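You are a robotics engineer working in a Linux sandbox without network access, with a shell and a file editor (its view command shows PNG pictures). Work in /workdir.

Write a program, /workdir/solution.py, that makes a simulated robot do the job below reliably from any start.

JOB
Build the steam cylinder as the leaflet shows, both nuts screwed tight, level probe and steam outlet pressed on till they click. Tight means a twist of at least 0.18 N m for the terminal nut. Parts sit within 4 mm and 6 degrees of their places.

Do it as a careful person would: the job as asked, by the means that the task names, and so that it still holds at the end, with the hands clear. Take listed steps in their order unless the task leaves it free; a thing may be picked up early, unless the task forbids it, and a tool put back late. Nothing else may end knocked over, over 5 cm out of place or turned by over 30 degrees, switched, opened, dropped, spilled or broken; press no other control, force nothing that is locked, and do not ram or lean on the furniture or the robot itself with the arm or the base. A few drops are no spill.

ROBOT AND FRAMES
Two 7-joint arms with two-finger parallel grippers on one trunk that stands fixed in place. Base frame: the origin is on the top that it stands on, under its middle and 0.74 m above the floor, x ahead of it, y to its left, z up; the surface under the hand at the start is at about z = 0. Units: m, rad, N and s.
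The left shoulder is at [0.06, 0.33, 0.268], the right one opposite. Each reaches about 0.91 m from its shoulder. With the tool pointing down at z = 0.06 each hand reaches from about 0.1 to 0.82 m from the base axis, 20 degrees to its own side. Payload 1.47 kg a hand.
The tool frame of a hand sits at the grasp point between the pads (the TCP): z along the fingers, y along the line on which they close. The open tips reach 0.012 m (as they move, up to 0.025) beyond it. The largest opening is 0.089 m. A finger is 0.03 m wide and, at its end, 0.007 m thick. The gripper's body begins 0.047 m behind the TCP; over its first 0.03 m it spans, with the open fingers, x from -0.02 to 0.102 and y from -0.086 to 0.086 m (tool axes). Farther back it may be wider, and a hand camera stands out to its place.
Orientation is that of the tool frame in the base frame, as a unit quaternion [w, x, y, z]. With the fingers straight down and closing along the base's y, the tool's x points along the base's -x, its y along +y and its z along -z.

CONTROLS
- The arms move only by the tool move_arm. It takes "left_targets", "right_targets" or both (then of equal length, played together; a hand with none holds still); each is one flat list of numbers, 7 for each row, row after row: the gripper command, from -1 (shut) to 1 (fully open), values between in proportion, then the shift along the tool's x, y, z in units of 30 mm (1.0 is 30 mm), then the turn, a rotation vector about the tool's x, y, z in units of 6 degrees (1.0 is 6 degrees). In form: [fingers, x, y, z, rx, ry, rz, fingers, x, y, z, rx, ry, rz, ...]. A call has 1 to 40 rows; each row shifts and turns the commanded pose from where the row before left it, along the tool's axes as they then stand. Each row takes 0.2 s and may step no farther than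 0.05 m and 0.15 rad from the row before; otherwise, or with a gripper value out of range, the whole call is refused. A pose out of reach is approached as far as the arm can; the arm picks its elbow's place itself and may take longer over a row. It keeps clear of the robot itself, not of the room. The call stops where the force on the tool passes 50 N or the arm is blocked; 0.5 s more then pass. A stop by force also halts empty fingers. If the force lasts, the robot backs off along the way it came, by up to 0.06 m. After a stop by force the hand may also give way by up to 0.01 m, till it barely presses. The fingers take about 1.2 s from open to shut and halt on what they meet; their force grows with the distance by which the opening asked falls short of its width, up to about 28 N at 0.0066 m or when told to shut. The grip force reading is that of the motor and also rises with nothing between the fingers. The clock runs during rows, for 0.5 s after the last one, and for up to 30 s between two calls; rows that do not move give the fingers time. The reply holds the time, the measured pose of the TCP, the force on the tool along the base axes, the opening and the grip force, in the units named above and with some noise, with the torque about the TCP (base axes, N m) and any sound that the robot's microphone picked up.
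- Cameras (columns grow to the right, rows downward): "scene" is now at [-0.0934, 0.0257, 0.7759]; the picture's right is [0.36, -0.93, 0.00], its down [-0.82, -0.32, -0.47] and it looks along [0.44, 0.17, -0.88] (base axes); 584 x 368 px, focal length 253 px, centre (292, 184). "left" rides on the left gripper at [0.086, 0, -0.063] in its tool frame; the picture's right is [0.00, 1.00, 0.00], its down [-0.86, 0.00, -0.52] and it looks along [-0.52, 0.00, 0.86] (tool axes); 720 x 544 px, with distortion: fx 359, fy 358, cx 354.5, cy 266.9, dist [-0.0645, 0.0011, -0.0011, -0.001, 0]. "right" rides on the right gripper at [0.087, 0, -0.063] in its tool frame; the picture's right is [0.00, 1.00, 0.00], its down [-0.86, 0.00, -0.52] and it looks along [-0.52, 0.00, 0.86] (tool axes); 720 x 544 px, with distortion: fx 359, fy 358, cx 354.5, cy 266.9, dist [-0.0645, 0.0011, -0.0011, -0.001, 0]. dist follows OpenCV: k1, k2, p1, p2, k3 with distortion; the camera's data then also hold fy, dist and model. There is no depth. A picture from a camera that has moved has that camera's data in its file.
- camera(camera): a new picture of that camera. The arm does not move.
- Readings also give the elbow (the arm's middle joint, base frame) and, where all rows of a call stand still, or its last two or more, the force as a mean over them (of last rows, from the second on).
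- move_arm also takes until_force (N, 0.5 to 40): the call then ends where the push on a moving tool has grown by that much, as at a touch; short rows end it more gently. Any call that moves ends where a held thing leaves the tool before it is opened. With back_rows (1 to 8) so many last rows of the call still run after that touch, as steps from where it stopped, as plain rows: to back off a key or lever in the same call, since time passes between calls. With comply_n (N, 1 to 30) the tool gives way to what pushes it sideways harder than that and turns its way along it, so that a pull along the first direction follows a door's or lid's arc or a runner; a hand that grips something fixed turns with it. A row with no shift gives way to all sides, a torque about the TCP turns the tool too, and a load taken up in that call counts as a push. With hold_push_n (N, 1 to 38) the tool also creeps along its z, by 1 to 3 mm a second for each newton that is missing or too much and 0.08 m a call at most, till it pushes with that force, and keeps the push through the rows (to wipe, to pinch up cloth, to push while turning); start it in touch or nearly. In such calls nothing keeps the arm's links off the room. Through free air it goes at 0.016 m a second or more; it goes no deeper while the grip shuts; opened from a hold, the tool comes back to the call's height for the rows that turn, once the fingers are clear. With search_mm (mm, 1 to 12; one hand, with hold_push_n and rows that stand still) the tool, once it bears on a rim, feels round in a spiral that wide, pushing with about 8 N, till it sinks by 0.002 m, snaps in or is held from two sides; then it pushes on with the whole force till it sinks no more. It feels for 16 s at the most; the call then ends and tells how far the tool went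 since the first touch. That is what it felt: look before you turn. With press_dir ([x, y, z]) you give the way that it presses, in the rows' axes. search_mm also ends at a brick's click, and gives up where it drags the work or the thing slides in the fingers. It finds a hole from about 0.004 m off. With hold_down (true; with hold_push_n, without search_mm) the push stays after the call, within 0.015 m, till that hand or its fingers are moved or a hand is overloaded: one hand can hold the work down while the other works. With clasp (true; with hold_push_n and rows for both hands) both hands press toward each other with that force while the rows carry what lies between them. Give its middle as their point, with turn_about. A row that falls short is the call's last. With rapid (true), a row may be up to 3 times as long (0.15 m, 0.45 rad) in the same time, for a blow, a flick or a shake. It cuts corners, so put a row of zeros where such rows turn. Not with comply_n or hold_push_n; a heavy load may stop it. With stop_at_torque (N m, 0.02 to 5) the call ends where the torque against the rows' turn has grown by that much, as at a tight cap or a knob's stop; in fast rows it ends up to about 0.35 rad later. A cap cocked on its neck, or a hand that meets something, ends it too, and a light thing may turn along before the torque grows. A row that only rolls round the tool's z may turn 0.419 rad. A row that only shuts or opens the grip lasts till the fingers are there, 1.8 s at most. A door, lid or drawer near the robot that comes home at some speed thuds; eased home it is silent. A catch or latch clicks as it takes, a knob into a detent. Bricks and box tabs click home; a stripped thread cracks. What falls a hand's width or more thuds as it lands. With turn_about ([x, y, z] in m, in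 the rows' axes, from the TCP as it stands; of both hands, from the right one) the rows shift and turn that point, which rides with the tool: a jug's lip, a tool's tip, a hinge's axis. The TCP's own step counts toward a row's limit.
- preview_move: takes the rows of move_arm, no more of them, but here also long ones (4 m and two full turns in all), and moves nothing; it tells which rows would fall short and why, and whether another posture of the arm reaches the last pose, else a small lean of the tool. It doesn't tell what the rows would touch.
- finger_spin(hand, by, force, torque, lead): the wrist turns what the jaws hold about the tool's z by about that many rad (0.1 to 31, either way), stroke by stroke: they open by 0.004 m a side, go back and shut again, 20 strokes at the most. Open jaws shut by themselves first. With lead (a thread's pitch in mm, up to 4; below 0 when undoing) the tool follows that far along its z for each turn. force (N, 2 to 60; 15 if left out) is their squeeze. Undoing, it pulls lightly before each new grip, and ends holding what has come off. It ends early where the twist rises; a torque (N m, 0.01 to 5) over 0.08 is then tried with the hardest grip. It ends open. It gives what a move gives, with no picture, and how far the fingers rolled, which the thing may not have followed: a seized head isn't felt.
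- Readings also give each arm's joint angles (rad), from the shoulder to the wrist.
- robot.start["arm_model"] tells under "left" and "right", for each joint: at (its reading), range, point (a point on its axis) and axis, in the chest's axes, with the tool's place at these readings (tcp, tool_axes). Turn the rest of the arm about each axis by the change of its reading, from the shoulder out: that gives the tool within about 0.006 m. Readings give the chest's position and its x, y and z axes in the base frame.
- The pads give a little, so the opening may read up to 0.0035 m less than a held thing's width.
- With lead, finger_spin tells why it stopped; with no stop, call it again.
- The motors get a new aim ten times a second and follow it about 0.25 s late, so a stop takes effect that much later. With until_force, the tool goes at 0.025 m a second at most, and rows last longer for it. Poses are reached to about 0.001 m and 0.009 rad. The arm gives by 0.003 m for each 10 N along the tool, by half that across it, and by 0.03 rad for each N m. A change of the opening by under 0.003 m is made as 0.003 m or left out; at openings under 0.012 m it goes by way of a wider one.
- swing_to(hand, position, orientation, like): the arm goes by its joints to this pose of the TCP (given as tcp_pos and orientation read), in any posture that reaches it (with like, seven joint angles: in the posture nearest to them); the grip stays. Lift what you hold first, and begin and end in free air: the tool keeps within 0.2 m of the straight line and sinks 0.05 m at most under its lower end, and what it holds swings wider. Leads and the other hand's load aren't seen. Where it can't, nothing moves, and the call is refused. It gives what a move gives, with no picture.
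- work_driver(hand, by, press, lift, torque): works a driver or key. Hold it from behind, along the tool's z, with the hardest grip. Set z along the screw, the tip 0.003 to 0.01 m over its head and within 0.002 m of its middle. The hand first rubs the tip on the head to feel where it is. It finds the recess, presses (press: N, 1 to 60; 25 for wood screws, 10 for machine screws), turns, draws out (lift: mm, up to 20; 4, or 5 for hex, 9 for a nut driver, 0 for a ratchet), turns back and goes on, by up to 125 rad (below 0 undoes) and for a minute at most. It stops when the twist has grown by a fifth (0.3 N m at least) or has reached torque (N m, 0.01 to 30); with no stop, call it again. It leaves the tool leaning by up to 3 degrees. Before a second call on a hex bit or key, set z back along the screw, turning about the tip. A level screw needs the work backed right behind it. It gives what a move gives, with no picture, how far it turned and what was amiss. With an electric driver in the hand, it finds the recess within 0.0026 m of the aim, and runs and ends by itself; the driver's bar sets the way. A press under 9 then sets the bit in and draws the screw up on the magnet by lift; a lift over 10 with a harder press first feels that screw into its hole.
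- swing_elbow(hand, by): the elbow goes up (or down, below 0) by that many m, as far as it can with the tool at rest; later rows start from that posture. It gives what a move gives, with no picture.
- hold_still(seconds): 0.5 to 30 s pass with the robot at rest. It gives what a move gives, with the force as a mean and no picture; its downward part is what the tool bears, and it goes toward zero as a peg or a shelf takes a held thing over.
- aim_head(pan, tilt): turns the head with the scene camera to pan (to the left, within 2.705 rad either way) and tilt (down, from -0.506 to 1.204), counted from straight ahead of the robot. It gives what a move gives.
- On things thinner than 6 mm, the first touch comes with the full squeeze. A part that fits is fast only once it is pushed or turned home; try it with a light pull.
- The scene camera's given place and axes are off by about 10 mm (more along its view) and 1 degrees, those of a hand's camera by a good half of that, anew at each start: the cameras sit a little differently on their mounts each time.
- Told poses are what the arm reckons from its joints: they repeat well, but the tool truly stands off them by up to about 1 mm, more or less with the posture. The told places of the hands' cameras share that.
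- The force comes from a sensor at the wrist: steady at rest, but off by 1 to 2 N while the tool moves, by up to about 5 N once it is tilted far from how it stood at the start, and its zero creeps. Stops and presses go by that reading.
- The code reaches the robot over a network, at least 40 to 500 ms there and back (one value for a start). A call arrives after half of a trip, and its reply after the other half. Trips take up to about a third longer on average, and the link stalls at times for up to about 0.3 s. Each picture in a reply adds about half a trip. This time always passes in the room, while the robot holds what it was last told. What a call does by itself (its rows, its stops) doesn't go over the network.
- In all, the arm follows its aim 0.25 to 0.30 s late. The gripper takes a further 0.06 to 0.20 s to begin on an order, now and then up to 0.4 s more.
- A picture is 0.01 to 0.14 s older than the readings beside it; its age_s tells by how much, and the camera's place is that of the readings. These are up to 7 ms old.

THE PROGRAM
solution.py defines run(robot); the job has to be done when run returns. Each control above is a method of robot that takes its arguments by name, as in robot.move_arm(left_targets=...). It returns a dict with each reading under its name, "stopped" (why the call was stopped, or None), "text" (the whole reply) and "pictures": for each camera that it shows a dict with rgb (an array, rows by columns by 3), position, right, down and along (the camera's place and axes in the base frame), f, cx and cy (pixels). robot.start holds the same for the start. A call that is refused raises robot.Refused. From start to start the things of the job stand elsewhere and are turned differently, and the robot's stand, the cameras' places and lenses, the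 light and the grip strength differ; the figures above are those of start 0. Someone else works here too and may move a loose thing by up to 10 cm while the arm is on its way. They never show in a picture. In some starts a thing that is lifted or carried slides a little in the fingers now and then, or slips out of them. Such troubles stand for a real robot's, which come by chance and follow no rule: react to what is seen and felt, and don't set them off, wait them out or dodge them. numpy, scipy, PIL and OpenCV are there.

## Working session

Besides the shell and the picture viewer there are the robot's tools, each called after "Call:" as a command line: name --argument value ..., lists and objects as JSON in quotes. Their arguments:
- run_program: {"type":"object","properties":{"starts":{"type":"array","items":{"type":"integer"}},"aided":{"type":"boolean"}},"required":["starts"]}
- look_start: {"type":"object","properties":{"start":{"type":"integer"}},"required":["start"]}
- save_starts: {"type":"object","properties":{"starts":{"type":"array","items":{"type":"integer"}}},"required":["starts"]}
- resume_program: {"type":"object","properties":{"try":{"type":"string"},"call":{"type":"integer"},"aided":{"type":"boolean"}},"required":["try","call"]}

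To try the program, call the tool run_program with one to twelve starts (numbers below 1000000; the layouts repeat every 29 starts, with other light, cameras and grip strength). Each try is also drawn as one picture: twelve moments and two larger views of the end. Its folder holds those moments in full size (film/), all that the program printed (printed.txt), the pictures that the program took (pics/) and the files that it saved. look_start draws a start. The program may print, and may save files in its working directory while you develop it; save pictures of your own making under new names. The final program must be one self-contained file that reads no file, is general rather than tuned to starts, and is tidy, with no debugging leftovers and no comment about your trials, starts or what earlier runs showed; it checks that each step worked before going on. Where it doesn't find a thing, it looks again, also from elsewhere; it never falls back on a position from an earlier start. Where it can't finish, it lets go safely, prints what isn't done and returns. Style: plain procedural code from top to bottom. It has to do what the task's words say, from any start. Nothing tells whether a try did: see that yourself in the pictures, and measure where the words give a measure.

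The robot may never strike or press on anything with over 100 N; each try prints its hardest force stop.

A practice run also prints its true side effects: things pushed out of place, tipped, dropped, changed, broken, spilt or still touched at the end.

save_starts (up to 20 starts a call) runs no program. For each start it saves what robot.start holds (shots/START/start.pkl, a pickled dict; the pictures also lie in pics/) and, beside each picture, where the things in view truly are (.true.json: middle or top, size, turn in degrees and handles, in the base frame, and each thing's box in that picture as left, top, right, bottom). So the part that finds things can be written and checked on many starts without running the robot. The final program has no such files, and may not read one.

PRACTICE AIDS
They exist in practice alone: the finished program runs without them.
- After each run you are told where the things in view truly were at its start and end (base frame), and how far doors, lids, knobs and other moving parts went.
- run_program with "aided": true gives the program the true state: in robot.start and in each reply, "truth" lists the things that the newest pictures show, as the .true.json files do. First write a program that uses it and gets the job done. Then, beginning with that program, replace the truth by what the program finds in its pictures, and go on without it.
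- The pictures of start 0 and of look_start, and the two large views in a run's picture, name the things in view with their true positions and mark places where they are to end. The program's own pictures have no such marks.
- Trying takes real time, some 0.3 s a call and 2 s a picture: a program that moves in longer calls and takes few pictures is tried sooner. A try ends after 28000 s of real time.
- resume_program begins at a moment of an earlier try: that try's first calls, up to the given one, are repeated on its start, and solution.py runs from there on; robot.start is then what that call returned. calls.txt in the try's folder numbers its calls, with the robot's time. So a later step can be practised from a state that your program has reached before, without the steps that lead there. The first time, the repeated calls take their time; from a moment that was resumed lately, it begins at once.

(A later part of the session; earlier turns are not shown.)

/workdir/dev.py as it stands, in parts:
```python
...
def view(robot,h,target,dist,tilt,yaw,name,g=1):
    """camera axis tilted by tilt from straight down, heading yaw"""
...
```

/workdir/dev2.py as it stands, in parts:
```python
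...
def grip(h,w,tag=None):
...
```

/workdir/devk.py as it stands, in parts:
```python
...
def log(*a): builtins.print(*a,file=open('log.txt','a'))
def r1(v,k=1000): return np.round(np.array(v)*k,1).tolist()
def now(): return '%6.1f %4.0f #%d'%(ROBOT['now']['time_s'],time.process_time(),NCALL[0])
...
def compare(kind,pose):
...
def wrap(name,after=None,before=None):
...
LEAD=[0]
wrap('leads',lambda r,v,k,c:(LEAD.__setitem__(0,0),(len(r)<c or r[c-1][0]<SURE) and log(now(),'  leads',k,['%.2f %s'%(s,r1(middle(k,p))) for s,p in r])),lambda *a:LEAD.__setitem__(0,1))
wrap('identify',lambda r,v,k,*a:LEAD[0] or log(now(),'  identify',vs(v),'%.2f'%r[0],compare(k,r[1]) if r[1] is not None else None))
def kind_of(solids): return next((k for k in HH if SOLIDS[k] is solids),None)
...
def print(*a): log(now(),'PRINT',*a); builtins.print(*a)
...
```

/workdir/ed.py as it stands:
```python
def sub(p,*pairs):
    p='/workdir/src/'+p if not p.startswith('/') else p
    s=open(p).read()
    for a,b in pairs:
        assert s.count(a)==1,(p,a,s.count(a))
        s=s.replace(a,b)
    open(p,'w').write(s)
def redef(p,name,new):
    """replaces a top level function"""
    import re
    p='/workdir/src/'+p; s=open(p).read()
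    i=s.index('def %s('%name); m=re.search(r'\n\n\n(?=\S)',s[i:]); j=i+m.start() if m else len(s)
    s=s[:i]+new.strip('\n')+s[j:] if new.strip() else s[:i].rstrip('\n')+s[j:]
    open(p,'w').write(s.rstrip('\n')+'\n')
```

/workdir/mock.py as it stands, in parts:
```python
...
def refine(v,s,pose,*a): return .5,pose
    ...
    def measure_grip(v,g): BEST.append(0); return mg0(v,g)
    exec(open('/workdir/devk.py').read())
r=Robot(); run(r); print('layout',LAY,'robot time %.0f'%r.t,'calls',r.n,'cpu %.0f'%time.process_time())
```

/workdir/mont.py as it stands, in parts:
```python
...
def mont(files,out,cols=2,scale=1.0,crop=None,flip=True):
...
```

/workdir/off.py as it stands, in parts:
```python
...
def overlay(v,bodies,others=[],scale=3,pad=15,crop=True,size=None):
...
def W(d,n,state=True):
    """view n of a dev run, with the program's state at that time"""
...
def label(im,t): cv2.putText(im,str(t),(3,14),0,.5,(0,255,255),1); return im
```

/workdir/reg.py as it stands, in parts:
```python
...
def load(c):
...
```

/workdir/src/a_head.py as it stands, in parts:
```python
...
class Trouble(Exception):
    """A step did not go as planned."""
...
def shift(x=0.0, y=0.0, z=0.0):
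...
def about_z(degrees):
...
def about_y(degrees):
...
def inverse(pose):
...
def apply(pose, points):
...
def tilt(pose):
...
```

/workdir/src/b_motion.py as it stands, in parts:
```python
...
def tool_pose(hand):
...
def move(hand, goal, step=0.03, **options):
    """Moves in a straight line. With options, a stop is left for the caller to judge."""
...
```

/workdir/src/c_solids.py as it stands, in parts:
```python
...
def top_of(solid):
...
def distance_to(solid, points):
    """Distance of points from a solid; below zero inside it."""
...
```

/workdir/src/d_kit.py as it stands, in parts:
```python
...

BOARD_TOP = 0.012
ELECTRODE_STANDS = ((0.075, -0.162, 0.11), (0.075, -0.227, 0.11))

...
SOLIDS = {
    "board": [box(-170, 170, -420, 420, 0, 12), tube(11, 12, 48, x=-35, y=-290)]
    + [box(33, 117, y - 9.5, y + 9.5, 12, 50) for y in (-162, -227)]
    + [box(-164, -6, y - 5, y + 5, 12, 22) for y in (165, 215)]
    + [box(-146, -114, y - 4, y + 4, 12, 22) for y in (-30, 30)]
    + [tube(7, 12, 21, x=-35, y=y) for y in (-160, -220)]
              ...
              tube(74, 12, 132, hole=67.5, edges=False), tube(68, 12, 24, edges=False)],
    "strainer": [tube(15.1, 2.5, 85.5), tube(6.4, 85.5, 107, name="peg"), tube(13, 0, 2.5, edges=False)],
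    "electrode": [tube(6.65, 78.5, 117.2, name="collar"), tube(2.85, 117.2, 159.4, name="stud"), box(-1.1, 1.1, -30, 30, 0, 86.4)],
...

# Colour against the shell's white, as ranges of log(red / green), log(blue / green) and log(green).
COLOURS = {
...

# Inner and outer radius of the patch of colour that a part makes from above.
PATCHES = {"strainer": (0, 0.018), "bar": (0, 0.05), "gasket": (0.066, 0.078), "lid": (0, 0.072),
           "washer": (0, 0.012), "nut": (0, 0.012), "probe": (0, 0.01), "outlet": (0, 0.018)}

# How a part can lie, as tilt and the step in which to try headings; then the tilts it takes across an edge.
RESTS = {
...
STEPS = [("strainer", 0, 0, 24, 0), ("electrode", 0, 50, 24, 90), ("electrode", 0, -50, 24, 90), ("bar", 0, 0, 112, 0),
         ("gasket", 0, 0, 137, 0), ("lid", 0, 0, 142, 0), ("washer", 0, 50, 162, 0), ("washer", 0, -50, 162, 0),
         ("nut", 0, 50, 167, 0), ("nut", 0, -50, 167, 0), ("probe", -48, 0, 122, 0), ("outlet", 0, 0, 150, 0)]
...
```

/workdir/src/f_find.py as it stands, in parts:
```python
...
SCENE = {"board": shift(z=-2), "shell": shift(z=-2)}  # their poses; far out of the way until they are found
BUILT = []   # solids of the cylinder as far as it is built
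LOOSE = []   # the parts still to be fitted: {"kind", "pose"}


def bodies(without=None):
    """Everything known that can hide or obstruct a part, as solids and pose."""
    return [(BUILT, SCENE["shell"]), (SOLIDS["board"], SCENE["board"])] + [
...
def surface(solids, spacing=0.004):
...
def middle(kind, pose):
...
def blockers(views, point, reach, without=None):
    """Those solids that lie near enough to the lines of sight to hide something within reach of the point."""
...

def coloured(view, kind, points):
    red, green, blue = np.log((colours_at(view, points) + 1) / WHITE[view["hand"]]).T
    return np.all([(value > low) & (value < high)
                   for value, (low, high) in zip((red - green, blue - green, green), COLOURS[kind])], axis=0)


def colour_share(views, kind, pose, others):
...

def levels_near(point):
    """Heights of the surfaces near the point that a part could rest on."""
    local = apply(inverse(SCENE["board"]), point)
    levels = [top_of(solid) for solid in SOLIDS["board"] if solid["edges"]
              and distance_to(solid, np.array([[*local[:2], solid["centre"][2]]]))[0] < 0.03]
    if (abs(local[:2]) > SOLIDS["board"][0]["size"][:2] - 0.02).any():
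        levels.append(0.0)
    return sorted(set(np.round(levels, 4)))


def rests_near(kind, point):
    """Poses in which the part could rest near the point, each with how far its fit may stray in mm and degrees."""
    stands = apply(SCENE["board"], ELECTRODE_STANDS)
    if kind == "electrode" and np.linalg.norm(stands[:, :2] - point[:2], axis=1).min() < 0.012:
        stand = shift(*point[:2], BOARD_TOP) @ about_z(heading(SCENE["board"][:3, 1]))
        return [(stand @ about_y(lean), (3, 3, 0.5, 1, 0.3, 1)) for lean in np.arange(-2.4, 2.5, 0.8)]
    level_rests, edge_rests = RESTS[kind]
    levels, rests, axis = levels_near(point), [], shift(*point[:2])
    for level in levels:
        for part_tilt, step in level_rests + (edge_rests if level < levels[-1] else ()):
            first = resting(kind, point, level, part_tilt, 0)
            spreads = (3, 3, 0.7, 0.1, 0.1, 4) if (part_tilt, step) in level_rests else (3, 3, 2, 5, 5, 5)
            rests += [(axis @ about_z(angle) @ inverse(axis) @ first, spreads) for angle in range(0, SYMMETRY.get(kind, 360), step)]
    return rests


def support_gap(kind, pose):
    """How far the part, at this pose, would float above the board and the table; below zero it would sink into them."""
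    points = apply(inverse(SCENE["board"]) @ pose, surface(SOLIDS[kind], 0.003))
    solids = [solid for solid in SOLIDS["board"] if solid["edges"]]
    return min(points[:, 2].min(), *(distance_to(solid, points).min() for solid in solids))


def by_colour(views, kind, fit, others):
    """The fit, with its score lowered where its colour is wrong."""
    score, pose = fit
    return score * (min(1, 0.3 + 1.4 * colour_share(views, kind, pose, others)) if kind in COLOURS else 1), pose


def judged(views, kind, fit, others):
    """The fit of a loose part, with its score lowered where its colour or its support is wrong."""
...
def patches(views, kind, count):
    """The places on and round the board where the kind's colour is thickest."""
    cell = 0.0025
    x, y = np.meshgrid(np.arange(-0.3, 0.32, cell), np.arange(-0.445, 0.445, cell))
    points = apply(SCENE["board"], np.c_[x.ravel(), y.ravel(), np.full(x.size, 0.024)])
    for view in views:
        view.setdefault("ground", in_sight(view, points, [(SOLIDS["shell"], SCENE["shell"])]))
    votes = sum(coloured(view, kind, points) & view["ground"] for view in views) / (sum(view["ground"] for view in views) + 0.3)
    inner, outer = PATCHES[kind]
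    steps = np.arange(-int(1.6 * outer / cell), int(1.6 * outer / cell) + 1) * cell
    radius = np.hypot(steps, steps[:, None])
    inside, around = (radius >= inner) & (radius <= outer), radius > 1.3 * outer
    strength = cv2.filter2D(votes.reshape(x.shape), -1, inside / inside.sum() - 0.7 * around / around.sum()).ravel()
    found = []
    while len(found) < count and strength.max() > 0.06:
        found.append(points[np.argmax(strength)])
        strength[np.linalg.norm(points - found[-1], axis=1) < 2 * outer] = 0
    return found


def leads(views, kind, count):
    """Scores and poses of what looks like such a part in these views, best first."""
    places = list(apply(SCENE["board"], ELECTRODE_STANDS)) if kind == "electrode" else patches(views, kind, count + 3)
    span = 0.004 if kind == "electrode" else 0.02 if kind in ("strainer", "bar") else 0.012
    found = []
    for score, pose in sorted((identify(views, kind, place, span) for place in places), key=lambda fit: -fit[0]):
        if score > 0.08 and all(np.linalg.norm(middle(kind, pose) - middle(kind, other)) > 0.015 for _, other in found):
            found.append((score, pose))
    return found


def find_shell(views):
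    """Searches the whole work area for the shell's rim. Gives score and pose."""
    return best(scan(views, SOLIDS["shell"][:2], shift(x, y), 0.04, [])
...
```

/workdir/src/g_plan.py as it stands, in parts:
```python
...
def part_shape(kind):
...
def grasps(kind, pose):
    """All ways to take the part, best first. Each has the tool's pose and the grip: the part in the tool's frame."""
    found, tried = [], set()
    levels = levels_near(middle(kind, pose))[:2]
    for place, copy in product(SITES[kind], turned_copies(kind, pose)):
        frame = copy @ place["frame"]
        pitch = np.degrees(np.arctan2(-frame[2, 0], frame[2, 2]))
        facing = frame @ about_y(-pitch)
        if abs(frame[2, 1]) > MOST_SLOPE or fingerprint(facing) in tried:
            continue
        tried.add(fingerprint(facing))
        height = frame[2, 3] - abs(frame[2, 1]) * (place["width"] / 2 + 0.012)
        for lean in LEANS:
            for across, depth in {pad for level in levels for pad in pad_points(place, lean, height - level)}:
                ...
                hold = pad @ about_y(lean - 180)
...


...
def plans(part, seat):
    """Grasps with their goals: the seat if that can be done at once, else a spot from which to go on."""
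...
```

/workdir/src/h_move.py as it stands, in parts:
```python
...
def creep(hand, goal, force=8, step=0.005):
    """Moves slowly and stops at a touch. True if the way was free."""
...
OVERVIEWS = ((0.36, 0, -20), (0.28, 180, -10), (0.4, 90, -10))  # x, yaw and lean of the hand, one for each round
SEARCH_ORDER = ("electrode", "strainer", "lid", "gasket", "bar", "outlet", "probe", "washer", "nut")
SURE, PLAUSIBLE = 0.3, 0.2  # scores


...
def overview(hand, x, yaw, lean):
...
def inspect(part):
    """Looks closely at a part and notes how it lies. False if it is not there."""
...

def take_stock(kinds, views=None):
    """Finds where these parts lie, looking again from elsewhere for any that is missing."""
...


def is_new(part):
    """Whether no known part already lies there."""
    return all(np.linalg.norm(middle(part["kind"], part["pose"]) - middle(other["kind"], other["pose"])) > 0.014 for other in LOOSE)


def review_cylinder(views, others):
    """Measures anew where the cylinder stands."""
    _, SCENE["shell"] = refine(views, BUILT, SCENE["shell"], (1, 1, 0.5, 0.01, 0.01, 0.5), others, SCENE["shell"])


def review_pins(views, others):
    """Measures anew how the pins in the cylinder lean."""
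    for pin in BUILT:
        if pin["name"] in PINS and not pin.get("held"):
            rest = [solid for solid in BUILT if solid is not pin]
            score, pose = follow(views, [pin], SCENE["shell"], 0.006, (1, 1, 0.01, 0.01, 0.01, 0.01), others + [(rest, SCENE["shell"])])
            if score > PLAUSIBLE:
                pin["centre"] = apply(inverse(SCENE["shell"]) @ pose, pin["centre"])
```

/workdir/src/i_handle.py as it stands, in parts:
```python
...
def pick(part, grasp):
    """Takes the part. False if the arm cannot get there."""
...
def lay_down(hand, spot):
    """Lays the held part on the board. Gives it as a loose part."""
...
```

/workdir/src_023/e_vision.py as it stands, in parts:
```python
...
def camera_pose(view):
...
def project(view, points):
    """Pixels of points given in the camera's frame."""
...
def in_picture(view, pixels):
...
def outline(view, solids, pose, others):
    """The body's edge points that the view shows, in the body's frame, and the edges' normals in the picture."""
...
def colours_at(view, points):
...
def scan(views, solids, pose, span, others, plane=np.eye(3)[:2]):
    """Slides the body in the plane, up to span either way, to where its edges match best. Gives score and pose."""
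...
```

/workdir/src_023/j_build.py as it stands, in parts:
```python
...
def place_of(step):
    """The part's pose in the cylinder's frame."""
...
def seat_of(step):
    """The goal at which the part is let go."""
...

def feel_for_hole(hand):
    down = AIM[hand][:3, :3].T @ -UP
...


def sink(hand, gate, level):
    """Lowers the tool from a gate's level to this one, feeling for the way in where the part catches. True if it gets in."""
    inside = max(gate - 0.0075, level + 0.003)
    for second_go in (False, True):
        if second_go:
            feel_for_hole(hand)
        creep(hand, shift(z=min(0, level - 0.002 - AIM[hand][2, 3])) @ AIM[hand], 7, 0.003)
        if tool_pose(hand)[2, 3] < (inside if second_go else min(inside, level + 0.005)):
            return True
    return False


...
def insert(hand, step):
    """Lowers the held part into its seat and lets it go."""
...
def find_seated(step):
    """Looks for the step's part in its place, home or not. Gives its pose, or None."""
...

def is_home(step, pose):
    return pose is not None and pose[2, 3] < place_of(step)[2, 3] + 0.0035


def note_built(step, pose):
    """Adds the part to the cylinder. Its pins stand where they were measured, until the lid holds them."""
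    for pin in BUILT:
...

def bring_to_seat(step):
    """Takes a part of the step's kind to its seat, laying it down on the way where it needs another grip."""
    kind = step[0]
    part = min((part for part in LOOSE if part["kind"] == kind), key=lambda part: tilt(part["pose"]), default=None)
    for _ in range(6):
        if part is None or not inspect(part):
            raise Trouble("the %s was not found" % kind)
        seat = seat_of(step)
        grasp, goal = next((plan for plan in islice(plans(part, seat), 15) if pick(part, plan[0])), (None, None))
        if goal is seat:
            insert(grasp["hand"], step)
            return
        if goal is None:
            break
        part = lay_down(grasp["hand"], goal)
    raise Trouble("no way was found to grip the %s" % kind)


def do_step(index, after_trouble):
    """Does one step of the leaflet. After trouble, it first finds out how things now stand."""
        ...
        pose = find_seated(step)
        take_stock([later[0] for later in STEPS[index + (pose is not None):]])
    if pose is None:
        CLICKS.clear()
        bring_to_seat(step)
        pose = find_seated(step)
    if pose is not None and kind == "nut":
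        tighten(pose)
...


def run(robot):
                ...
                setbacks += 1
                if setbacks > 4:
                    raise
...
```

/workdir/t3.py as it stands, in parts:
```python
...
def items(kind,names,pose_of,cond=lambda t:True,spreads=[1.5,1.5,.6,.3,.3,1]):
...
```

```bash
cd /workdir; cat > e1.py <<'E'
from ed import *
s=open('src/d_kit.py').read()
i=s.index('# Colour against'); j=s.index('# Inner and outer radius')
s=s[:i]+'''# Colours against the shell's white, as ranges of log(red / green), log(blue / green) and log(green).
COLOURS = {
    "strainer": [((-2.0, -0.22), (-2.0, -0.15), (-3.0, 0.3))],
    "bar": [((0.35, 0.75), (-2.0, -0.33), (-1.3, 0.1))],
    "gasket": [((0.55, 2.0), (-0.45, 0.1), (-2.2, -0.3))],
    "lid": [((-0.07, 0.07), (-0.07, 0.07), (-0.36, 0.6))],
    "washer": [((-0.1, 0.12), (-0.08, 0.2), (-2.8, -0.55))],
    "nut": [((0.05, 0.42), (-1.5, -0.5), (-2.0, 0.6)), ((-0.1, 0.42), (-1.5, -0.15), (0.1, 1.0))],
    "probe": [((0.05, 0.42), (-5.0, -0.75), (-1.6, 0.5))],
    "outlet": [((-0.4, -0.04), (0.03, 0.4), (-3.0, -0.4))],
}

'''+s[j:]
open('src/d_kit.py','w').write(s)
redef('f_find.py','coloured','''
def coloured(view, kind, points):
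    red, green, blue = np.log((colours_at(view, points) + 1) / WHITE[view["hand"]]).T
    values, ranges = np.c_[red - green, blue - green, green][:, None], np.array(COLOURS[kind])
    return ((values > ranges[..., 0]) & (values < ranges[..., 1])).all(axis=2).any(axis=1)
''')
sub('f_find.py',('0.3 + 1.4 * colour_share','0.4 + 1.2 * colour_share'))
E
python3 e1.py; cat > t29.py <<'E'
# colour statistics of the kinds in overview views: how well do patches rank the true places?
from off import *
import re
rows=[]
for d in sorted(glob.glob('runs/02[2-3]_start*')):
    vs=[W(d,n,False) for n in (1,2,7,8)]
    m,w,sc,b,lo,a,o=pickle.load(open(d+'/state00.pkl','rb')); MOUNT.update(m); WHITE.update(w); SCENE.update(sc); BUILT[:]=b; LOOSE[:]=[]
    out=[]
    for k in COLOURS:
        n=2 if k in('washer','nut') else 1
        P=patches(vs,k,n+3)
        tr=[middle(k,p['pose']) for p in lo if p['kind']==k]
        ranks=[next((i for i,p in enumerate(P) if np.linalg.norm((p-t)[:2])<(0.02 if k in('strainer','bar') else .012)*1.3),-1) for t in tr]
        out.append('%s%s/%d'%(k[:3],ranks,len(P)))
    print(d[5:],' '.join(out))
E
python3 t29.py
```

```text
022_start59 str[0]/4 bar[0]/1 gas[0]/3 lid[0]/4 was[0, 1]/5 nut[0, 2]/5 pro[0]/4 out[0]/1
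022_start62 str[0]/4 bar[0]/1 gas[0]/2 lid[0]/4 was[1, 0]/5 nut[2, 0]/5 pro[0]/4 out[0]/3
022_start65 str[]/3 bar[0]/1 gas[0]/2 lid[0]/4 was[1, 0]/5 nut[1, 0]/5 pro[0]/3 out[0]/1
022_start68 str[0]/4 bar[0]/1 gas[0]/3 lid[0]/4 was[1, 2]/5 nut[1, 0]/5 pro[0]/3 out[0]/2
022_start69 str[0]/4 bar[0]/1 gas[0]/2 lid[0]/4 was[0, 1]/5 nut[0, 2]/5 pro[0]/3 out[0]/2
022_start74 str[0]/4 bar[0]/1 gas[0]/2 lid[0]/4 was[2, 1]/5 nut[0, 1]/5 pro[0]/3 out[0]/2
023_start103 str[0]/4 bar[0]/1 gas[0]/3 lid[0]/4 was[1, 0]/5 nut[1, 0]/5 pro[0]/4 out[0]/1
023_start106 str[0]/4 bar[0]/1 gas[0]/3 lid[0]/4 was[1, 0]/5 nut[0, 2]/5 pro[0]/3 out[0]/3
023_start112 str[0]/3 bar[0]/1 gas[0]/3 lid[0]/4 was[0, 1]/5 nut[0, 2]/5 pro[0]/4 out[0]/1
023_start114 str[0]/4 bar[0]/1 gas[0]/3 lid[0]/4 was[0, 1]/5 nut[1, 0]/5 pro[0]/4 out[0]/2
023_start88 str[0]/4 bar[0]/1 gas[0]/2 lid[0]/4 was[1, 0]/5 nut[0, 2]/5 pro[0]/4 out[0]/1
023_start90 str[0]/4 bar[0]/1 gas[0]/3 lid[0]/4 was[0, 1]/5 nut[0, 1]/5 pro[0]/4 out[0]/3
023_start91 str[0]/4 bar[0]/1 gas[0]/2 lid[0]/4 was[0, 1]/5 nut[1, 2]/5 pro[0]/3 out[0]/2
023_start92 str[0]/2 bar[0]/1 gas[0]/2 lid[0]/4 was[0, 2]/5 nut[1, 0]/5 pro[0]/4 out[0]/2
023_start94 str[-1]/3 bar[0]/1 gas[0]/3 lid[0]/4 was[0, 1]/5 nut[0, 2]/5 pro[0]/3 out[0]/2
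023_start97 str[0]/4 bar[0]/1 gas[0]/2 lid[0]/4 was[0, 1]/5 nut[1, 0]/5 pro[0]/3 out[0]/2
023_start98 str[0]/4 bar[0]/1 gas[0]/2 lid[0]/4 was[0, 4]/5 nut[0, 2]/5 pro[0]/3 out[0]/1
023_start99 str[0]/4 bar[0]/1 gas[0]/2 lid[0]/4 was[1, 0]/5 nut[0, 2]/5 pro[0]/3 out[0]/2
```

```bash
cd /workdir; head -14 runs/023_start94/log.txt | cut -c1-250; head -14 runs/022_start65/log.txt | cut -c1-250; cat > t30.py <<'E'
from off import *
d='runs/023_start94'
vs=[W(d,n,False) for n in (1,2,7,8)]
m,w,sc,b,lo,a,o=pickle.load(open(d+'/state00.pkl','rb')); MOUNT.update(m); WHITE.update(w); SCENE.update(sc); BUILT[:]=b; LOOSE[:]=[]
p=[x for x in lo if x['kind']=='strainer'][0]
print(middle('strainer',p['pose']),patches(vs,'strainer',4))
mont([label(overlay(v,[(SOLIDS['strainer'],p['pose'])],crop=False,size=720),v['n']) for v in vs],'o.png',2,flip=False)
E
python3 t30.py
```

```text
  28.4    3 #21 cal left 0.65 [354.3, 179.1, 0.0] -0.0 [4.6, -0.4, 12.8]
  65.5    5 #43 cal right 0.66 [353.8, 181.3, 0.0] 0.2 [-5.2, 5.8, -9.2]
  65.5    5 #43   leads electrode ['0.34 [428.9, -46.3, 110.3]', '0.29 [428.8, 18.4, 110.2]']
  81.6    5 #52   identify v13,14 0.45 electrode [429.1, 17.1, 92.4] t1.3 h90 ERR [-0.9, -0.9, 0.4] true t1 y-90
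  81.6    8 #52   leads strainer ['0.29 [560.0, 74.0, 26.4]', '0.24 [584.7, 73.1, 14.9]', '0.13 [611.9, 74.5, 15.2]']
 100.0    9 #62   identify v15,16 0.42 strainer [579.2, 73.8, 14.7] t90.0 h1 ERR [-1.8, -1.2, -0.3] true t90 y-89
 100.0   20 #62 stock 12 of 12 e[429, -46] t2 e[429, 17] t1 s[569, 74] t90 l[440, 369] t0 g[269, 370] t0 b[224, 179] t0 o[230, 18] t101 p[350, -70] t90 w[319, -39] t0 w[320, 20] t0 n[283, -172] t0 n[222, -161] t0
 100.0   20 #62 STEP 0 strainer
 126.1   21 #70   identify v17,18 0.47 strainer [580.1, 73.7, 14.9] t90.0 h1 ERR [-0.9, -1.3, -0.1] true t90 y-89
 126.1   36 #70   grasp left y1 l0 [633.1, 74.7, 30.0] w 0.0128 open 0.0268 pad [8.0, 0.0, 14.9]
 162.2   36 #76   follow v19 0.41 d [-0.3, -0.0, -0.0] strainer [579.8, 73.7, 15.1] t90.0 h1 ERR [-1.2, -1.3, 0.1] true t90 y-89
 167.4   36 #78   lay down at [413.9, -208.8, 27.1] t90
 177.6   36 #83   grip v20 0.48 d [0.0, 0.6, -0.3] [-0.0, -0.0, -0.3] w 0.0125 strainer [451.9, -170.3, 57.2] t90.1 h45 ERR [-1.1, -1.3, 0.2] true t90 y-45 PRIOR  [-1.2, -1.8, 0.6] 
 204.3   37 #96   identify v21,22 0.40 strainer [453.0, -169.6, 27.5] t90.0 h45 ERR [-1.0, 0.4, 0.5] true t90 y-45
  34.0    3 #20 cal left 0.54 [354.1, 181.2, 0.0] 0.0 [-1.7, -3.9, -7.3]
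  79.3    5 #41 cal right 0.61 [356.4, 179.5, 0.0] -0.1 [6.6, -0.9, 7.4]
  79.3    5 #41   leads electrode ['0.30 [431.1, -48.5, 109.9]', '0.28 [431.2, 17.3, 109.8]']
  99.0    5 #50   identify v13,14 0.38 electrode [429.9, 19.6, 92.6] t1.8 h90 ERR [-0.1, 1.6, 0.6] true t1 y-90
  99.0    8 #50   leads strainer ['0.24 [560.8, 70.2, 27.2]', '0.16 [589.2, 71.6, 15.0]', '0.10 [623.7, 68.9, 15.0]']
 117.7    8 #58   identify v15,16 0.39 strainer [580.2, 76.1, 15.4] t90.0 h1 ERR [-0.8, 1.1, 0.4] true t90 y-89
 117.7   17 #58 stock 12 of 12 e[431, -49] t1 e[430, 19] t2 s[570, 76] t90 l[438, 372] t0 g[268, 372] t0 b[223, 180] t0 o[231, 19] t101 p[352, -70] t90 w[321, -40] t0 w[321, 21] t0 n[284, -173] t0 n[223, -161] t0
 117.7   17 #58 STEP 0 strainer
 143.9   17 #66   identify v17,18 0.38 strainer [580.2, 75.9, 15.0] t90.0 h1 ERR [-0.8, 0.9, 0.0] true t90 y-89
 143.9   32 #66   grasp left y1 l0 [633.3, 72.8, 30.6] w 0.0128 open 0.0268 pad [8.0, 0.0, 16.1]
 174.9   32 #72   follow v19 0.32 d [0.8, 0.2, -0.0] strainer [581.0, 76.0, 15.1] t90.0 h1 ERR [-0.0, 1.0, 0.1] true t90 y-89
 181.2   32 #74   lay down at [414.8, -210.1, 27.1] t90
     192.9   32 #78 move_ l  p [490.6, -134.0, 72.6] y45 l-0 q [46, 41, 2, 84, -1, 55, -87] F [-0.5, 0.0, 0.0] w 0.0 heard: thud | stopped in row 9 (left hand): the held thing left the tool; the commanded pose is now the measured one
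 192.9   32 #78 PRINT Trying again: the left hand was stopped: stopped in row 9 (left hand): the held thing left the tool; the commanded pose is now the measured one
[0.57 0.07 0.02] [array([0.54, 0.08, 0.02]), array([0.6 , 0.08, 0.02]), array([0.63, 0.08, 0.02])]
```

View /workdir/o.png

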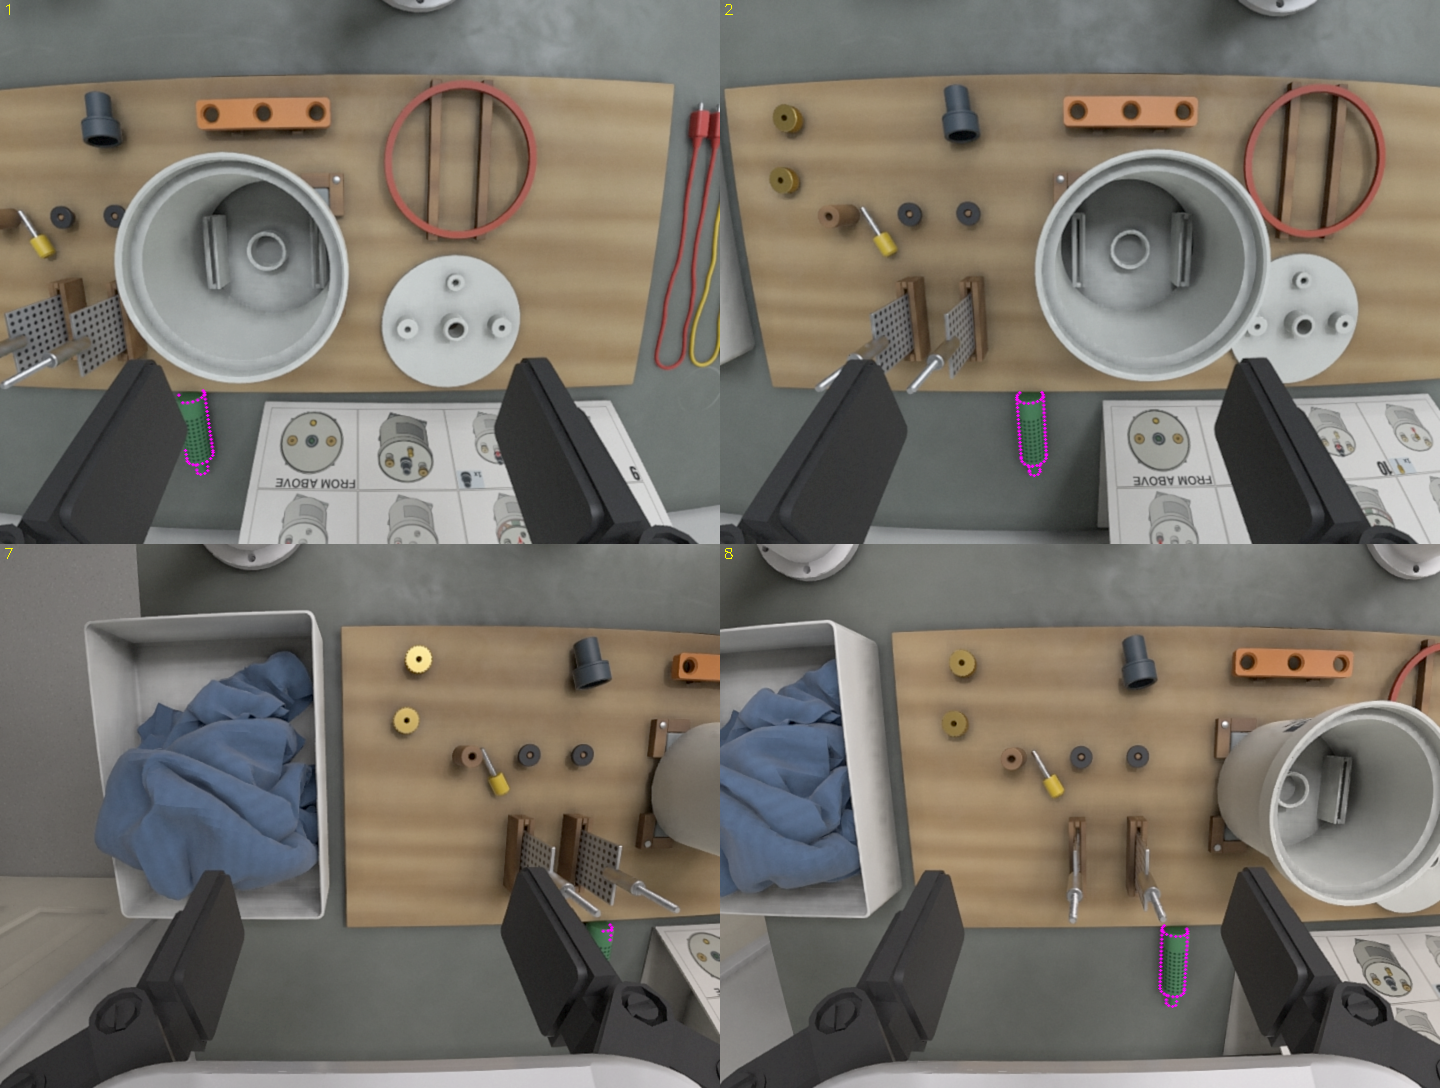

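```bash
cd /workdir; cat > e2.py <<'E'
from ed import *
sub('d_kit.py',('BOARD_TOP = 0.012\n','BOARD_TOP, LID_TOP = 0.012, 0.148\nON_CYLINDER = 0.125  # a part with its middle above this lies on the cylinder\n'))
redef('f_find.py','levels_near','''
def supports():
    """What a part can lie on besides the table, as solids and pose."""
    return [([solid for solid in SOLIDS["board"] if solid["edges"]], SCENE["board"]), (BUILT, SCENE["shell"])]


def levels_near(point):
    """Heights of the surfaces near the point that a part could rest on."""
    aloft = int(point[2] > ON_CYLINDER)
    solids, pose = supports()[aloft]
    local = apply(inverse(pose), point)
    levels = [top_of(solid) for solid in solids if aloft * ON_CYLINDER < top_of(solid) < LID_TOP + 0.003
              and distance_to(solid, np.array([[*local[:2], solid["centre"][2]]]))[0] < 0.03 + 0.05 * aloft]
    if not levels or (abs(local[:2]) > SOLIDS["board"][0]["size"][:2] - 0.02).any():
        levels.append(0.0)
    return sorted(set(np.round(levels, 4)))
''')
redef('f_find.py','support_gap','''
def support_gap(kind, pose):
    """How far the part, at this pose, would float above its support; below zero it would sink into it."""
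    points = apply(pose, surface(SOLIDS[kind], 0.003))
    gaps = [distance_to(solid, apply(inverse(frame), points)).min() for solids, frame in supports() for solid in solids]
    return min(points[:, 2].min(), *gaps)
''')
redef('f_find.py','identify','''
def identify(views, kind, point, span, part=None):
    """Finds how a part lies within span of the point; it may be a known one. Gives score and pose."""
    views = [view for view in views if in_picture(view, project(view, apply(inverse(camera_pose(view)), point)))]
    if not views:
        return 0.0, None
    views = sorted(views, key=lambda view: np.linalg.norm(camera_pose(view)[:3, 3] - point))[:3]
    solids = SOLIDS[kind]
    others = blockers(views, point, span + np.linalg.norm(surface(solids) - solids[0]["centre"], axis=1).max(), part)
    guesses = rests_near(kind, point) + ([(part["pose"], (3, 3, 1, 1, 1, 3))] if part and point[2] > ON_CYLINDER else [])
    rough = sorted((scan(views, solids, pose, span, others) + (spreads,) for pose, spreads in guesses), key=lambda fit: -fit[0])
    likely = sorted((judged(views, kind, fit[:2], others) + fit[2:] for fit in rough[:24]), key=lambda fit: -fit[0])
    fits = [judged(views, kind, refine(views, solids, pose, spreads, others), others) for _, pose, spreads in likely[:6]]
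    # Of two poses that fit about equally well, the one that explains more edges is right.
    return max(fits, key=lambda fit: fit[0] * sum(len(outline(view, solids, fit[1], others)[0]) for view in views) ** 0.4)
''')
sub('f_find.py',
('''    """The places on and round the board where the kind's colour is thickest."""''','''    """The places on and round the board, and on the cylinder, where the kind's colour is thickest."""'''),
('''np.full(x.size, 0.024)])
''','''np.full(x.size, 0.024)])
    points[np.linalg.norm(points[:, :2] - SCENE["shell"][:2, 3], axis=1) < 0.078, 2] = LID_TOP + 0.007
'''))
E
python3 e2.py; python3 t29.py; (timeout 550 python3 t21.py > t21.out 2>&1; cat t21.out)
```

```text
022_start59 str[0]/4 bar[0]/1 gas[0]/3 lid[0]/4 was[0, 1]/5 nut[0, 2]/5 pro[0]/4 out[0]/1
022_start62 str[0]/4 bar[0]/1 gas[0]/2 lid[0]/4 was[0, 1]/5 nut[2, 0]/5 pro[0]/4 out[0]/3
022_start65 str[]/3 bar[0]/1 gas[0]/2 lid[0]/4 was[1, 0]/5 nut[1, 0]/5 pro[0]/3 out[0]/1
022_start68 str[0]/4 bar[0]/1 gas[0]/3 lid[0]/4 was[1, 2]/5 nut[1, 0]/5 pro[0]/3 out[0]/2
022_start69 str[0]/4 bar[0]/1 gas[0]/2 lid[0]/4 was[0, 1]/5 nut[0, 2]/5 pro[0]/3 out[0]/2
022_start74 str[0]/4 bar[0]/1 gas[0]/2 lid[0]/4 was[2, 1]/5 nut[0, 1]/5 pro[0]/3 out[0]/2
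023_start103 str[0]/4 bar[0]/1 gas[0]/3 lid[0]/4 was[1, 0]/5 nut[1, 0]/5 pro[0]/4 out[0]/1
023_start106 str[0]/4 bar[0]/1 gas[0]/3 lid[0]/4 was[1, 0]/5 nut[0, 2]/5 pro[0]/3 out[0]/3
023_start112 str[0]/3 bar[0]/1 gas[0]/3 lid[0]/4 was[0, 1]/5 nut[0, 2]/5 pro[0]/4 out[0]/1
023_start114 str[0]/4 bar[0]/1 gas[0]/3 lid[0]/4 was[0, 1]/5 nut[1, 0]/5 pro[0]/4 out[0]/2
023_start88 str[0]/4 bar[0]/1 gas[0]/2 lid[0]/4 was[1, 0]/5 nut[0, 2]/5 pro[0]/4 out[0]/1
023_start90 str[0]/4 bar[0]/1 gas[0]/3 lid[0]/4 was[0, 1]/5 nut[0, 1]/5 pro[0]/4 out[0]/3
023_start91 str[0]/4 bar[0]/1 gas[0]/2 lid[0]/4 was[0, 1]/5 nut[1, 2]/5 pro[0]/3 out[0]/2
023_start92 str[0]/2 bar[0]/1 gas[0]/2 lid[0]/4 was[0, 2]/5 nut[1, 0]/5 pro[0]/4 out[0]/2
023_start94 str[-1]/3 bar[0]/1 gas[0]/3 lid[0]/4 was[0, 1]/5 nut[0, 2]/5 pro[0]/3 out[0]/2
023_start97 str[0]/4 bar[0]/1 gas[0]/2 lid[0]/4 was[0, 1]/5 nut[1, 0]/5 pro[0]/3 out[0]/2
023_start98 str[0]/4 bar[0]/1 gas[0]/2 lid[0]/4 was[0, 4]/5 nut[0, 2]/5 pro[0]/3 out[0]/1
023_start99 str[0]/4 bar[0]/1 gas[0]/2 lid[0]/4 was[1, 0]/5 nut[0, 2]/5 pro[0]/3 out[0]/2
strainer 82 [((-2.0, -0.22), (-2.0, -0.15), (-3.0, 0.3))]
[[-0.62 -0.61 -0.48 -0.4  -0.37]
 [-0.46 -0.45 -0.42 -0.37 -0.36]
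 [-1.46 -1.35 -1.1  -0.56 -0.53]
 [ 0.92  0.95  0.99  1.    1.  ]]
nut 146 [((0.05, 0.42), (-1.5, -0.5), (-2.0, 0.6)), ((-0.1, 0.42), (-1.5, -0.15), (0.1, 1.0))]
[[-0.04 -0.    0.21  0.25  0.31]
 [-0.95 -0.84 -0.72 -0.28 -0.24]
 [-1.26 -1.14 -0.57  0.31  0.36]
 [ 0.48  0.7   0.98  1.    1.  ]]
bar 86 [((0.35, 0.75), (-2.0, -0.33), (-1.3, 0.1))]
[[ 0.42  0.46  0.54  0.58  0.59]
 [-0.86 -0.83 -0.67 -0.47 -0.42]
 [-0.8  -0.73 -0.53 -0.35 -0.34]
 [ 0.88  0.96  0.99  1.    1.  ]]
gasket 40 [((0.55, 2.0), (-0.45, 0.1), (-2.2, -0.3))]
[[ 0.71  0.72  0.79  0.88  0.88]
 [-0.2  -0.2  -0.15 -0.11 -0.11]
 [-1.29 -1.22 -0.97 -0.82 -0.77]
 [ 0.85  0.87  1.    1.    1.  ]]
lid 56 [((-0.07, 0.07), (-0.07, 0.07), (-0.36, 0.6))]
[[-0.01 -0.    0.    0.    0.01]
 [-0.02 -0.01  0.    0.01  0.02]
 [-0.24 -0.22  0.04  0.16  0.16]
 [ 0.9   0.95  1.    1.    1.  ]]
washer 86 [((-0.1, 0.12), (-0.08, 0.2), (-2.8, -0.55))]
[[-0.03 -0.02 -0.    0.01  0.01]
 [ 0.04  0.04  0.06  0.08  0.08]
 [-1.59 -1.56 -1.18 -0.89 -0.84]
 [ 0.97  1.    1.    1.    1.  ]]
probe 62 [((0.05, 0.42), (-5.0, -0.75), (-1.6, 0.5))]
[[ 0.17  0.18  0.19  0.21  0.22]
 [-1.46 -1.42 -1.27 -1.07 -0.88]
 [-0.57 -0.41 -0.19 -0.06  0.01]
 [ 0.7   0.8   0.96  1.    1.  ]]
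outlet 34 [((-0.4, -0.04), (0.03, 0.4), (-3.0, -0.4))]
[[-0.18 -0.16 -0.11 -0.07 -0.07]
 [ 0.06  0.08  0.11  0.14  0.14]
 [-1.96 -1.67 -1.37 -1.12 -1.11]
 [ 0.62  0.63  0.84  1.    1.  ]]
('bar', 0) 43 [0.4 0.6 0.8 1.3 1.5]
('electrode', 0) 44 [-9.5 -9.5 -9.3 -9.  -7.9]
('gasket', 0) 18 [-1.  -0.5 -0.1  0.1  0.6]
('gasket', 10) 2 [0.2 0.2 0.4 0.5 0.6]
('lid', 0) 28 [0.5 0.7 0.9 1.1 1.2]
('nut', 0) 34 [-0.3 -0.2  0.2  0.6  1.1]
('nut', 60) 10 [-0.5  0.2  1.9  2.3  2.3]
('nut', 70) 1 [0.2 0.2 0.2 0.2 0.2]
('nut', 90) 11 [-0.1 -0.   0.3  0.9  1.1]
('nut', 180) 17 [-0.4 -0.2 -0.   0.3  0.5]
('outlet', 80) 1 [-0.3 -0.3 -0.3 -0.3 -0.3]
('outlet', 100) 16 [-0.5 -0.4 -0.2  0.1  0.4]
('probe', 90) 30 [-1.3 -0.1  0.5  0.9  1.1]
('probe', 100) 1 [-0.3 -0.3 -0.3 -0.3 -0.3]
('strainer', 0) 34 [-0.9 -0.5 -0.1  0.2  0.3]
('strainer', 90) 7 [-0.3 -0.2 -0.1  0.3  0.4]
('washer', 0) 43 [-0.   0.2  0.6  0.9  1.1]
```

```bash
cd /workdir; cat > e3.py <<'E'
from ed import *
sub('d_kit.py',
('''    "bar": [((0.35,''','''    "plate": [((-0.1, 0.1), (-0.08, 0.2), (-2.8, 0.0))],
    "bar": [((0.35,'''),
('''PATCHES = {"strainer": (0, 0.018), "bar"''','''PATCHES = {"strainer": (0, 0.018), "plate": (0, 0.035), "bar"'''),
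('''"lid": (0, 0.072),
           "washer": (0, 0.012), "nut": (0, 0.012), "probe": (0, 0.01), "outlet": (0, 0.018)}
''','''"lid": (0, 0.072),
           "washer": (0, 0.012), "nut": (0, 0.012), "probe": (0, 0.01), "outlet": (0, 0.018)}
SPANS = {"strainer": 0.03, "electrode": 0.065, "bar": 0.02}  # how far the part's middle can be from the patch's
'''))
redef('f_find.py','identify','''
def tipped(kind, pose):
    """The pose tipped to all sides and lowered onto its support, as when the part lies across something."""
    centre = shift(*middle(kind, pose))
    for angle, side in product((7, 14, 22), range(0, 360, 45)):
        other = shift(z=0.04) @ centre @ about_z(side) @ about_y(angle) @ about_z(-side) @ inverse(centre) @ pose
        for _ in range(5):
            other = shift(z=-support_gap(kind, other)) @ other
        yield other, TIPPED


def best_guess(views, kind, guesses, span, others):
    """Fits the most promising of the guesses. Gives the best score and pose."""
    solids = SOLIDS[kind]
    rough = sorted((scan(views, solids, pose, span, others) + (spreads,) for pose, spreads in guesses), key=lambda fit: -fit[0])
    likely = sorted((judged(views, kind, fit[:2], others) + fit[2:] for fit in rough[:24]), key=lambda fit: -fit[0])
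    fits = [judged(views, kind, refine(views, solids, pose, spreads, others), others) for _, pose, spreads in likely[:6]]
    # Of two poses that fit about equally well, the one that explains more edges is right.
    return max(fits, key=lambda fit: fit[0] * sum(len(outline(view, solids, fit[1], others)[0]) for view in views) ** 0.4)


def identify(views, kind, point, span, part=None):
    """Finds how a part lies within span of the point; for a known part it tries harder. Gives score and pose."""
    views = [view for view in views if in_picture(view, project(view, apply(inverse(camera_pose(view)), point)))]
    if not views:
        return 0.0, None
    views = sorted(views, key=lambda view: np.linalg.norm(camera_pose(view)[:3, 3] - point))[:3]
    size = np.linalg.norm(surface(SOLIDS[kind]) - SOLIDS[kind][0]["centre"], axis=1).max()
    others = blockers(views, point, span + size, part)
    fit = best_guess(views, kind, rests_near(kind, point), span, others)
    if part is not None and fit[0] < CERTAIN:
        other = best_guess(views, kind, [(part["pose"], TIPPED), *tipped(kind, fit[1])], span, others)
        fit = other if other[0] > fit[0] + 0.07 else fit
    return fit
''')
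sub('f_find.py',
('''LOOSE = []   # the parts still to be fitted: {"kind", "pose"}
''','''LOOSE = []   # the parts still to be fitted: {"kind", "pose"}

CERTAIN, SURE, PLAUSIBLE = 0.42, 0.3, 0.2                 # scores of a fit
LEVEL, TIPPED = (3, 3, 0.7, 0.1, 0.1, 4), (3, 3, 2, 5, 5, 5)  # how far a fit may stray, in mm and degrees
'''),
('''            spreads = (3, 3, 0.7, 0.1, 0.1, 4) if (part_tilt, step) in level_rests else (3, 3, 2, 5, 5, 5)
''','''            spreads = LEVEL if (part_tilt, step) in level_rests else TIPPED
'''),
('''each with how far its fit may stray in mm and degrees."""''','''each with how far its fit may stray."""'''))
sub('h_move.py',('SURE, PLAUSIBLE = 0.3, 0.2  # scores\n',''))
redef('f_find.py','leads','''
def leads(views, kind, count):
    """Scores and poses of what looks like such a part in these views, the most likely first."""
    def ranked(places, span):
        fits = [identify(views, kind, place, span) for place in places]
        return sorted((fit for fit in fits if fit[0] > 0.08), key=lambda fit: -fit[0])

    if kind == "electrode":
        yield from ranked(apply(SCENE["board"], ELECTRODE_STANDS), 0.004)
        yield from ranked(patches(views, "plate", count + 1), SPANS[kind])
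    else:
        yield from ranked(patches(views, kind, count + 3), SPANS.get(kind, 0.012))
''')
redef('h_move.py','take_stock','''
def is_new(part):
    """Whether the part lies neither where a known one does nor on one of the cylinder's seats."""
    known = [middle(other["kind"], other["pose"]) for other in LOOSE] + [apply(SCENE["shell"], np.array(step[1:4]) / 1000) for step in STEPS]
    return np.linalg.norm((known - middle(part["kind"], part["pose"]))[:, :2], axis=1).min() > 0.014


def note_parts(views, kind, count, urgent):
    """Notes up to count parts of this kind; it looks closely at those that are doubtful or urgent."""
    for score, pose in leads(views, kind, count):
        part = {"kind": kind, "pose": pose}
        if is_new(part) and ((score > SURE and not urgent) or inspect(part)) and is_new(part):
            LOOSE.append(part)
            count -= 1
            if not count:
                break


def take_stock(kinds, views=None):
    """Finds where these parts lie, looking again from elsewhere for any that is missing."""
    LOOSE.clear()
    for viewpoint in OVERVIEWS:
        views = views or [view for hand in HANDS for view in overview(hand, *viewpoint)]
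        for kind in SEARCH_ORDER:
            if missing := kinds.count(kind) - sum(part["kind"] == kind for part in LOOSE):
                note_parts(views, kind, missing, kind == kinds[0])
        if len(LOOSE) == len(kinds):
            break
        views = None
''')
s=open('src/h_move.py').read()
i=s.rindex('def is_new(part):'); j=s.index('def review_cylinder')
open('src/h_move.py','w').write(s[:i]+s[j:])
sub('g_plan.py',('''    levels = levels_near(middle(kind, pose))[:2]
''','''    bottom = apply(pose, part_shape(kind)["points"])[:, 2].min()
    levels = sorted(levels_near(middle(kind, pose)), key=lambda level: abs(level - bottom))[:2]
'''))
sub('j_build.py',
('''    inside = max(gate - 0.0075, level + 0.003)
    for second_go in (False, True):
        if second_go:
            feel_for_hole(hand)
        creep(hand, shift(z=min(0, level - 0.002 - AIM[hand][2, 3])) @ AIM[hand], 7, 0.003)
        if tool_pose(hand)[2, 3] < (inside if second_go else min(inside, level + 0.005)):
            return True
    return False
''','''    def lower():
        creep(hand, shift(z=min(0, level - 0.002 - AIM[hand][2, 3])) @ AIM[hand], 7, 0.003)
        return tool_pose(hand)[2, 3]

    if lower() < level + 0.002:
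        return True
    move(hand, AIM[hand], hold_push_n=8, search_mm=4, press_dir=(AIM[hand][:3, :3].T @ -UP).tolist())
    return lower() < max(gate - 0.0075, level + 0.003)
'''))
redef('j_build.py','feel_for_hole','')
redef('j_build.py','is_home','''
def is_home(step, pose):
    """Whether no point of the part stands much above its place."""
    points = part_shape(step[0])["points"]
    return pose is not None and (apply(pose, points) - apply(place_of(step), points))[:, 2].max() < 0.0045
''')
redef('j_build.py','bring_to_seat','''
def bring_to_seat(step):
    """Takes a part of the step's kind to its seat, laying it down on the way where it needs another grip."""
    kind = step[0]
    part = min((part for part in LOOSE if part["kind"] == kind), default=None,
               key=lambda part: (np.linalg.norm((part["pose"] - SCENE["shell"])[:2, 3]) > 0.08, tilt(part["pose"])))
    for _ in range(6):
        if part is None or not (part.pop("fresh", False) or inspect(part)):
            raise Trouble("the %s was not found" % kind)
        seat = seat_of(step)
        grasp, goal = next((plan for plan in islice(plans(part, seat), 15) if pick(part, plan[0])), (None, None))
        if goal is seat:
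            insert(grasp["hand"], step)
            return
        if goal is None:
            break
        part = lay_down(grasp["hand"], goal)
    raise Trouble("no way was found to grip the %s" % kind)
''')
sub('j_build.py',
('''        take_stock([later[0] for later in STEPS[index + (pose is not None):]])
    if pose is None:
''','''        take_stock([later[0] for later in STEPS[index + (pose is not None):]])
        if pose is not None and kind not in ("nut", "probe", "outlet") and not is_home(step, pose):
            LOOSE.append({"kind": kind, "pose": pose, "fresh": True})
            pose = None
    if pose is None:
'''),('if setbacks > 4:','if setbacks > 7:'))
sub('/workdir/devk.py',
("""wrap('leads',lambda r,v,k,c:(LEAD.__setitem__(0,0),(len(r)<c or r[c-1][0]<SURE) and log(now(),'  leads',k,['%.2f %s'%(s,r1(middle(k,p))) for s,p in r])),lambda *a:LEAD.__setitem__(0,1))
wrap('identify',lambda r,v,k,*a:LEAD[0] or log(""","""leads0=leads
def leads(v,k,c):
    for i,(s,p) in enumerate(leads0(v,k,c)):
        if s<SURE or i>=c: log(now(),'  lead',i,vs(v),'%.2f'%s,compare(k,p))
        yield s,p
wrap('identify',lambda r,v,k,*a:len(a)<3 or log("""))
E
python3 e3.py; grep -n "def is_new" src/*.py; python3 mock.py 12 dev | tail -5; sed -n '/def sink/,/^def thread_in/p' src/j_build.py
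```

```text
src/h_move.py:203:def is_new(part):
   1067  29s probe right y45 l-68 w16
   1141  32s outlet left y-181 l0 w23
   1183  33s outlet right y45 l-68 w23
The steam cylinder is built.
layout 12 robot time 1255 calls 548 cpu 34
def sink(hand, gate, level):
    """Lowers the tool from a gate's level to this one, feeling for the way in where the part catches. True if it gets in."""
    def lower():
        creep(hand, shift(z=min(0, level - 0.002 - AIM[hand][2, 3])) @ AIM[hand], 7, 0.003)
        return tool_pose(hand)[2, 3]

    if lower() < level + 0.002:
        return True
    move(hand, AIM[hand], hold_push_n=8, search_mm=4, press_dir=(AIM[hand][:3, :3].T @ -UP).tolist())
    return lower() < max(gate - 0.0075, level + 0.003)


def thread_in(hand, gate_tools, seated_tool):
```

```bash
cd /workdir; cat > e4.py <<'E'
from ed import *
sub('j_build.py',
('''    part = min((part for part in LOOSE if part["kind"] == kind), default=None,
               key=lambda part: (np.linalg.norm((part["pose"] - SCENE["shell"])[:2, 3]) > 0.08, tilt(part["pose"])))
''','''    part = min((part for part in LOOSE if part["kind"] == kind), key=lambda part: (not in_cylinder(part), tilt(part["pose"])), default=None)
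'''),
('part.pop("fresh", False)','in_cylinder(part)'),
(', "fresh": True}','}'),
('''def bring_to_seat(step):''','''def in_cylinder(part):
    return np.linalg.norm((part["pose"] - SCENE["shell"])[:2, 3]) < 0.08


def bring_to_seat(step):'''))
E
python3 e4.py; cat > t31.py <<'E'
from off import *
import re,collections
R=collections.defaultdict(list)
for d in sorted(glob.glob(sys.argv[1] if len(sys.argv)>1 else 'runs/023_start*')):
    for l in open(d+'/log.txt'):
        m=re.search(r'STEP (\d+)',l)
        if m: step=STEPS[int(m.group(1))]
        m=re.search(r'seated v([\d,]+) ([\d.]+) (dz (\S+))?',l)
        if m:
            views=[W(d,int(n)) for n in m.group(1).split(',')]
            close_views=lambda *a:views
            pose=find_seated(step)
            if pose is None: R[step[0]].append('None' if not m.group(3) else 'LOST'); continue
            pts=part_shape(step[0])['points']
            R[step[0]].append('%.1f%s'%((apply(pose,pts)-apply(place_of(step),pts))[:,2].max()*1000,'' if m.group(3) else '(FALSE?)'))
for k,v in R.items(): print(k,' '.join(v))
E
timeout 570 python3 t31.py
```

```text
Traceback (most recent call last):
  File "/workdir/t31.py", line 12, in <module>
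    pose=find_seated(step)
  File "/workdir/src/j_build.py", line 65, in find_seated
    views, others = close_views(np.r_[home[:2, 3], 0.19]), bodies()
                    ~~~~~~~~~~~^^^^^^^^^^^^^^^^^^^^^^^^^^
  File "/workdir/src/h_move.py", line 180, in close_views
    for hand, tool, _ in sorted(options, key=lambda option: strain(*option[:2]) + 15 * option[2]):
                         ~~~~~~^^^^^^^^^^^^^^^^^^^^^^^^^^^^^^^^^^^^^^^^^^^^^^^^^^^^^^^^^^^^^^^^^^
  File "/workdir/src/h_move.py", line 180, in <lambda>
    for hand, tool, _ in sorted(options, key=lambda option: strain(*option[:2]) + 15 * option[2]):
                                                            ~~~~~~^^^^^^^^^^^^^
  File "/workdir/src/g_plan.py", line 89, in strain
    distance = np.linalg.norm(tool[:2, 3] - ROBOT["arms"][hand]["point"][0][:2])
                                            ~~~~~^^^^^^^^
KeyError: 'arms'
```

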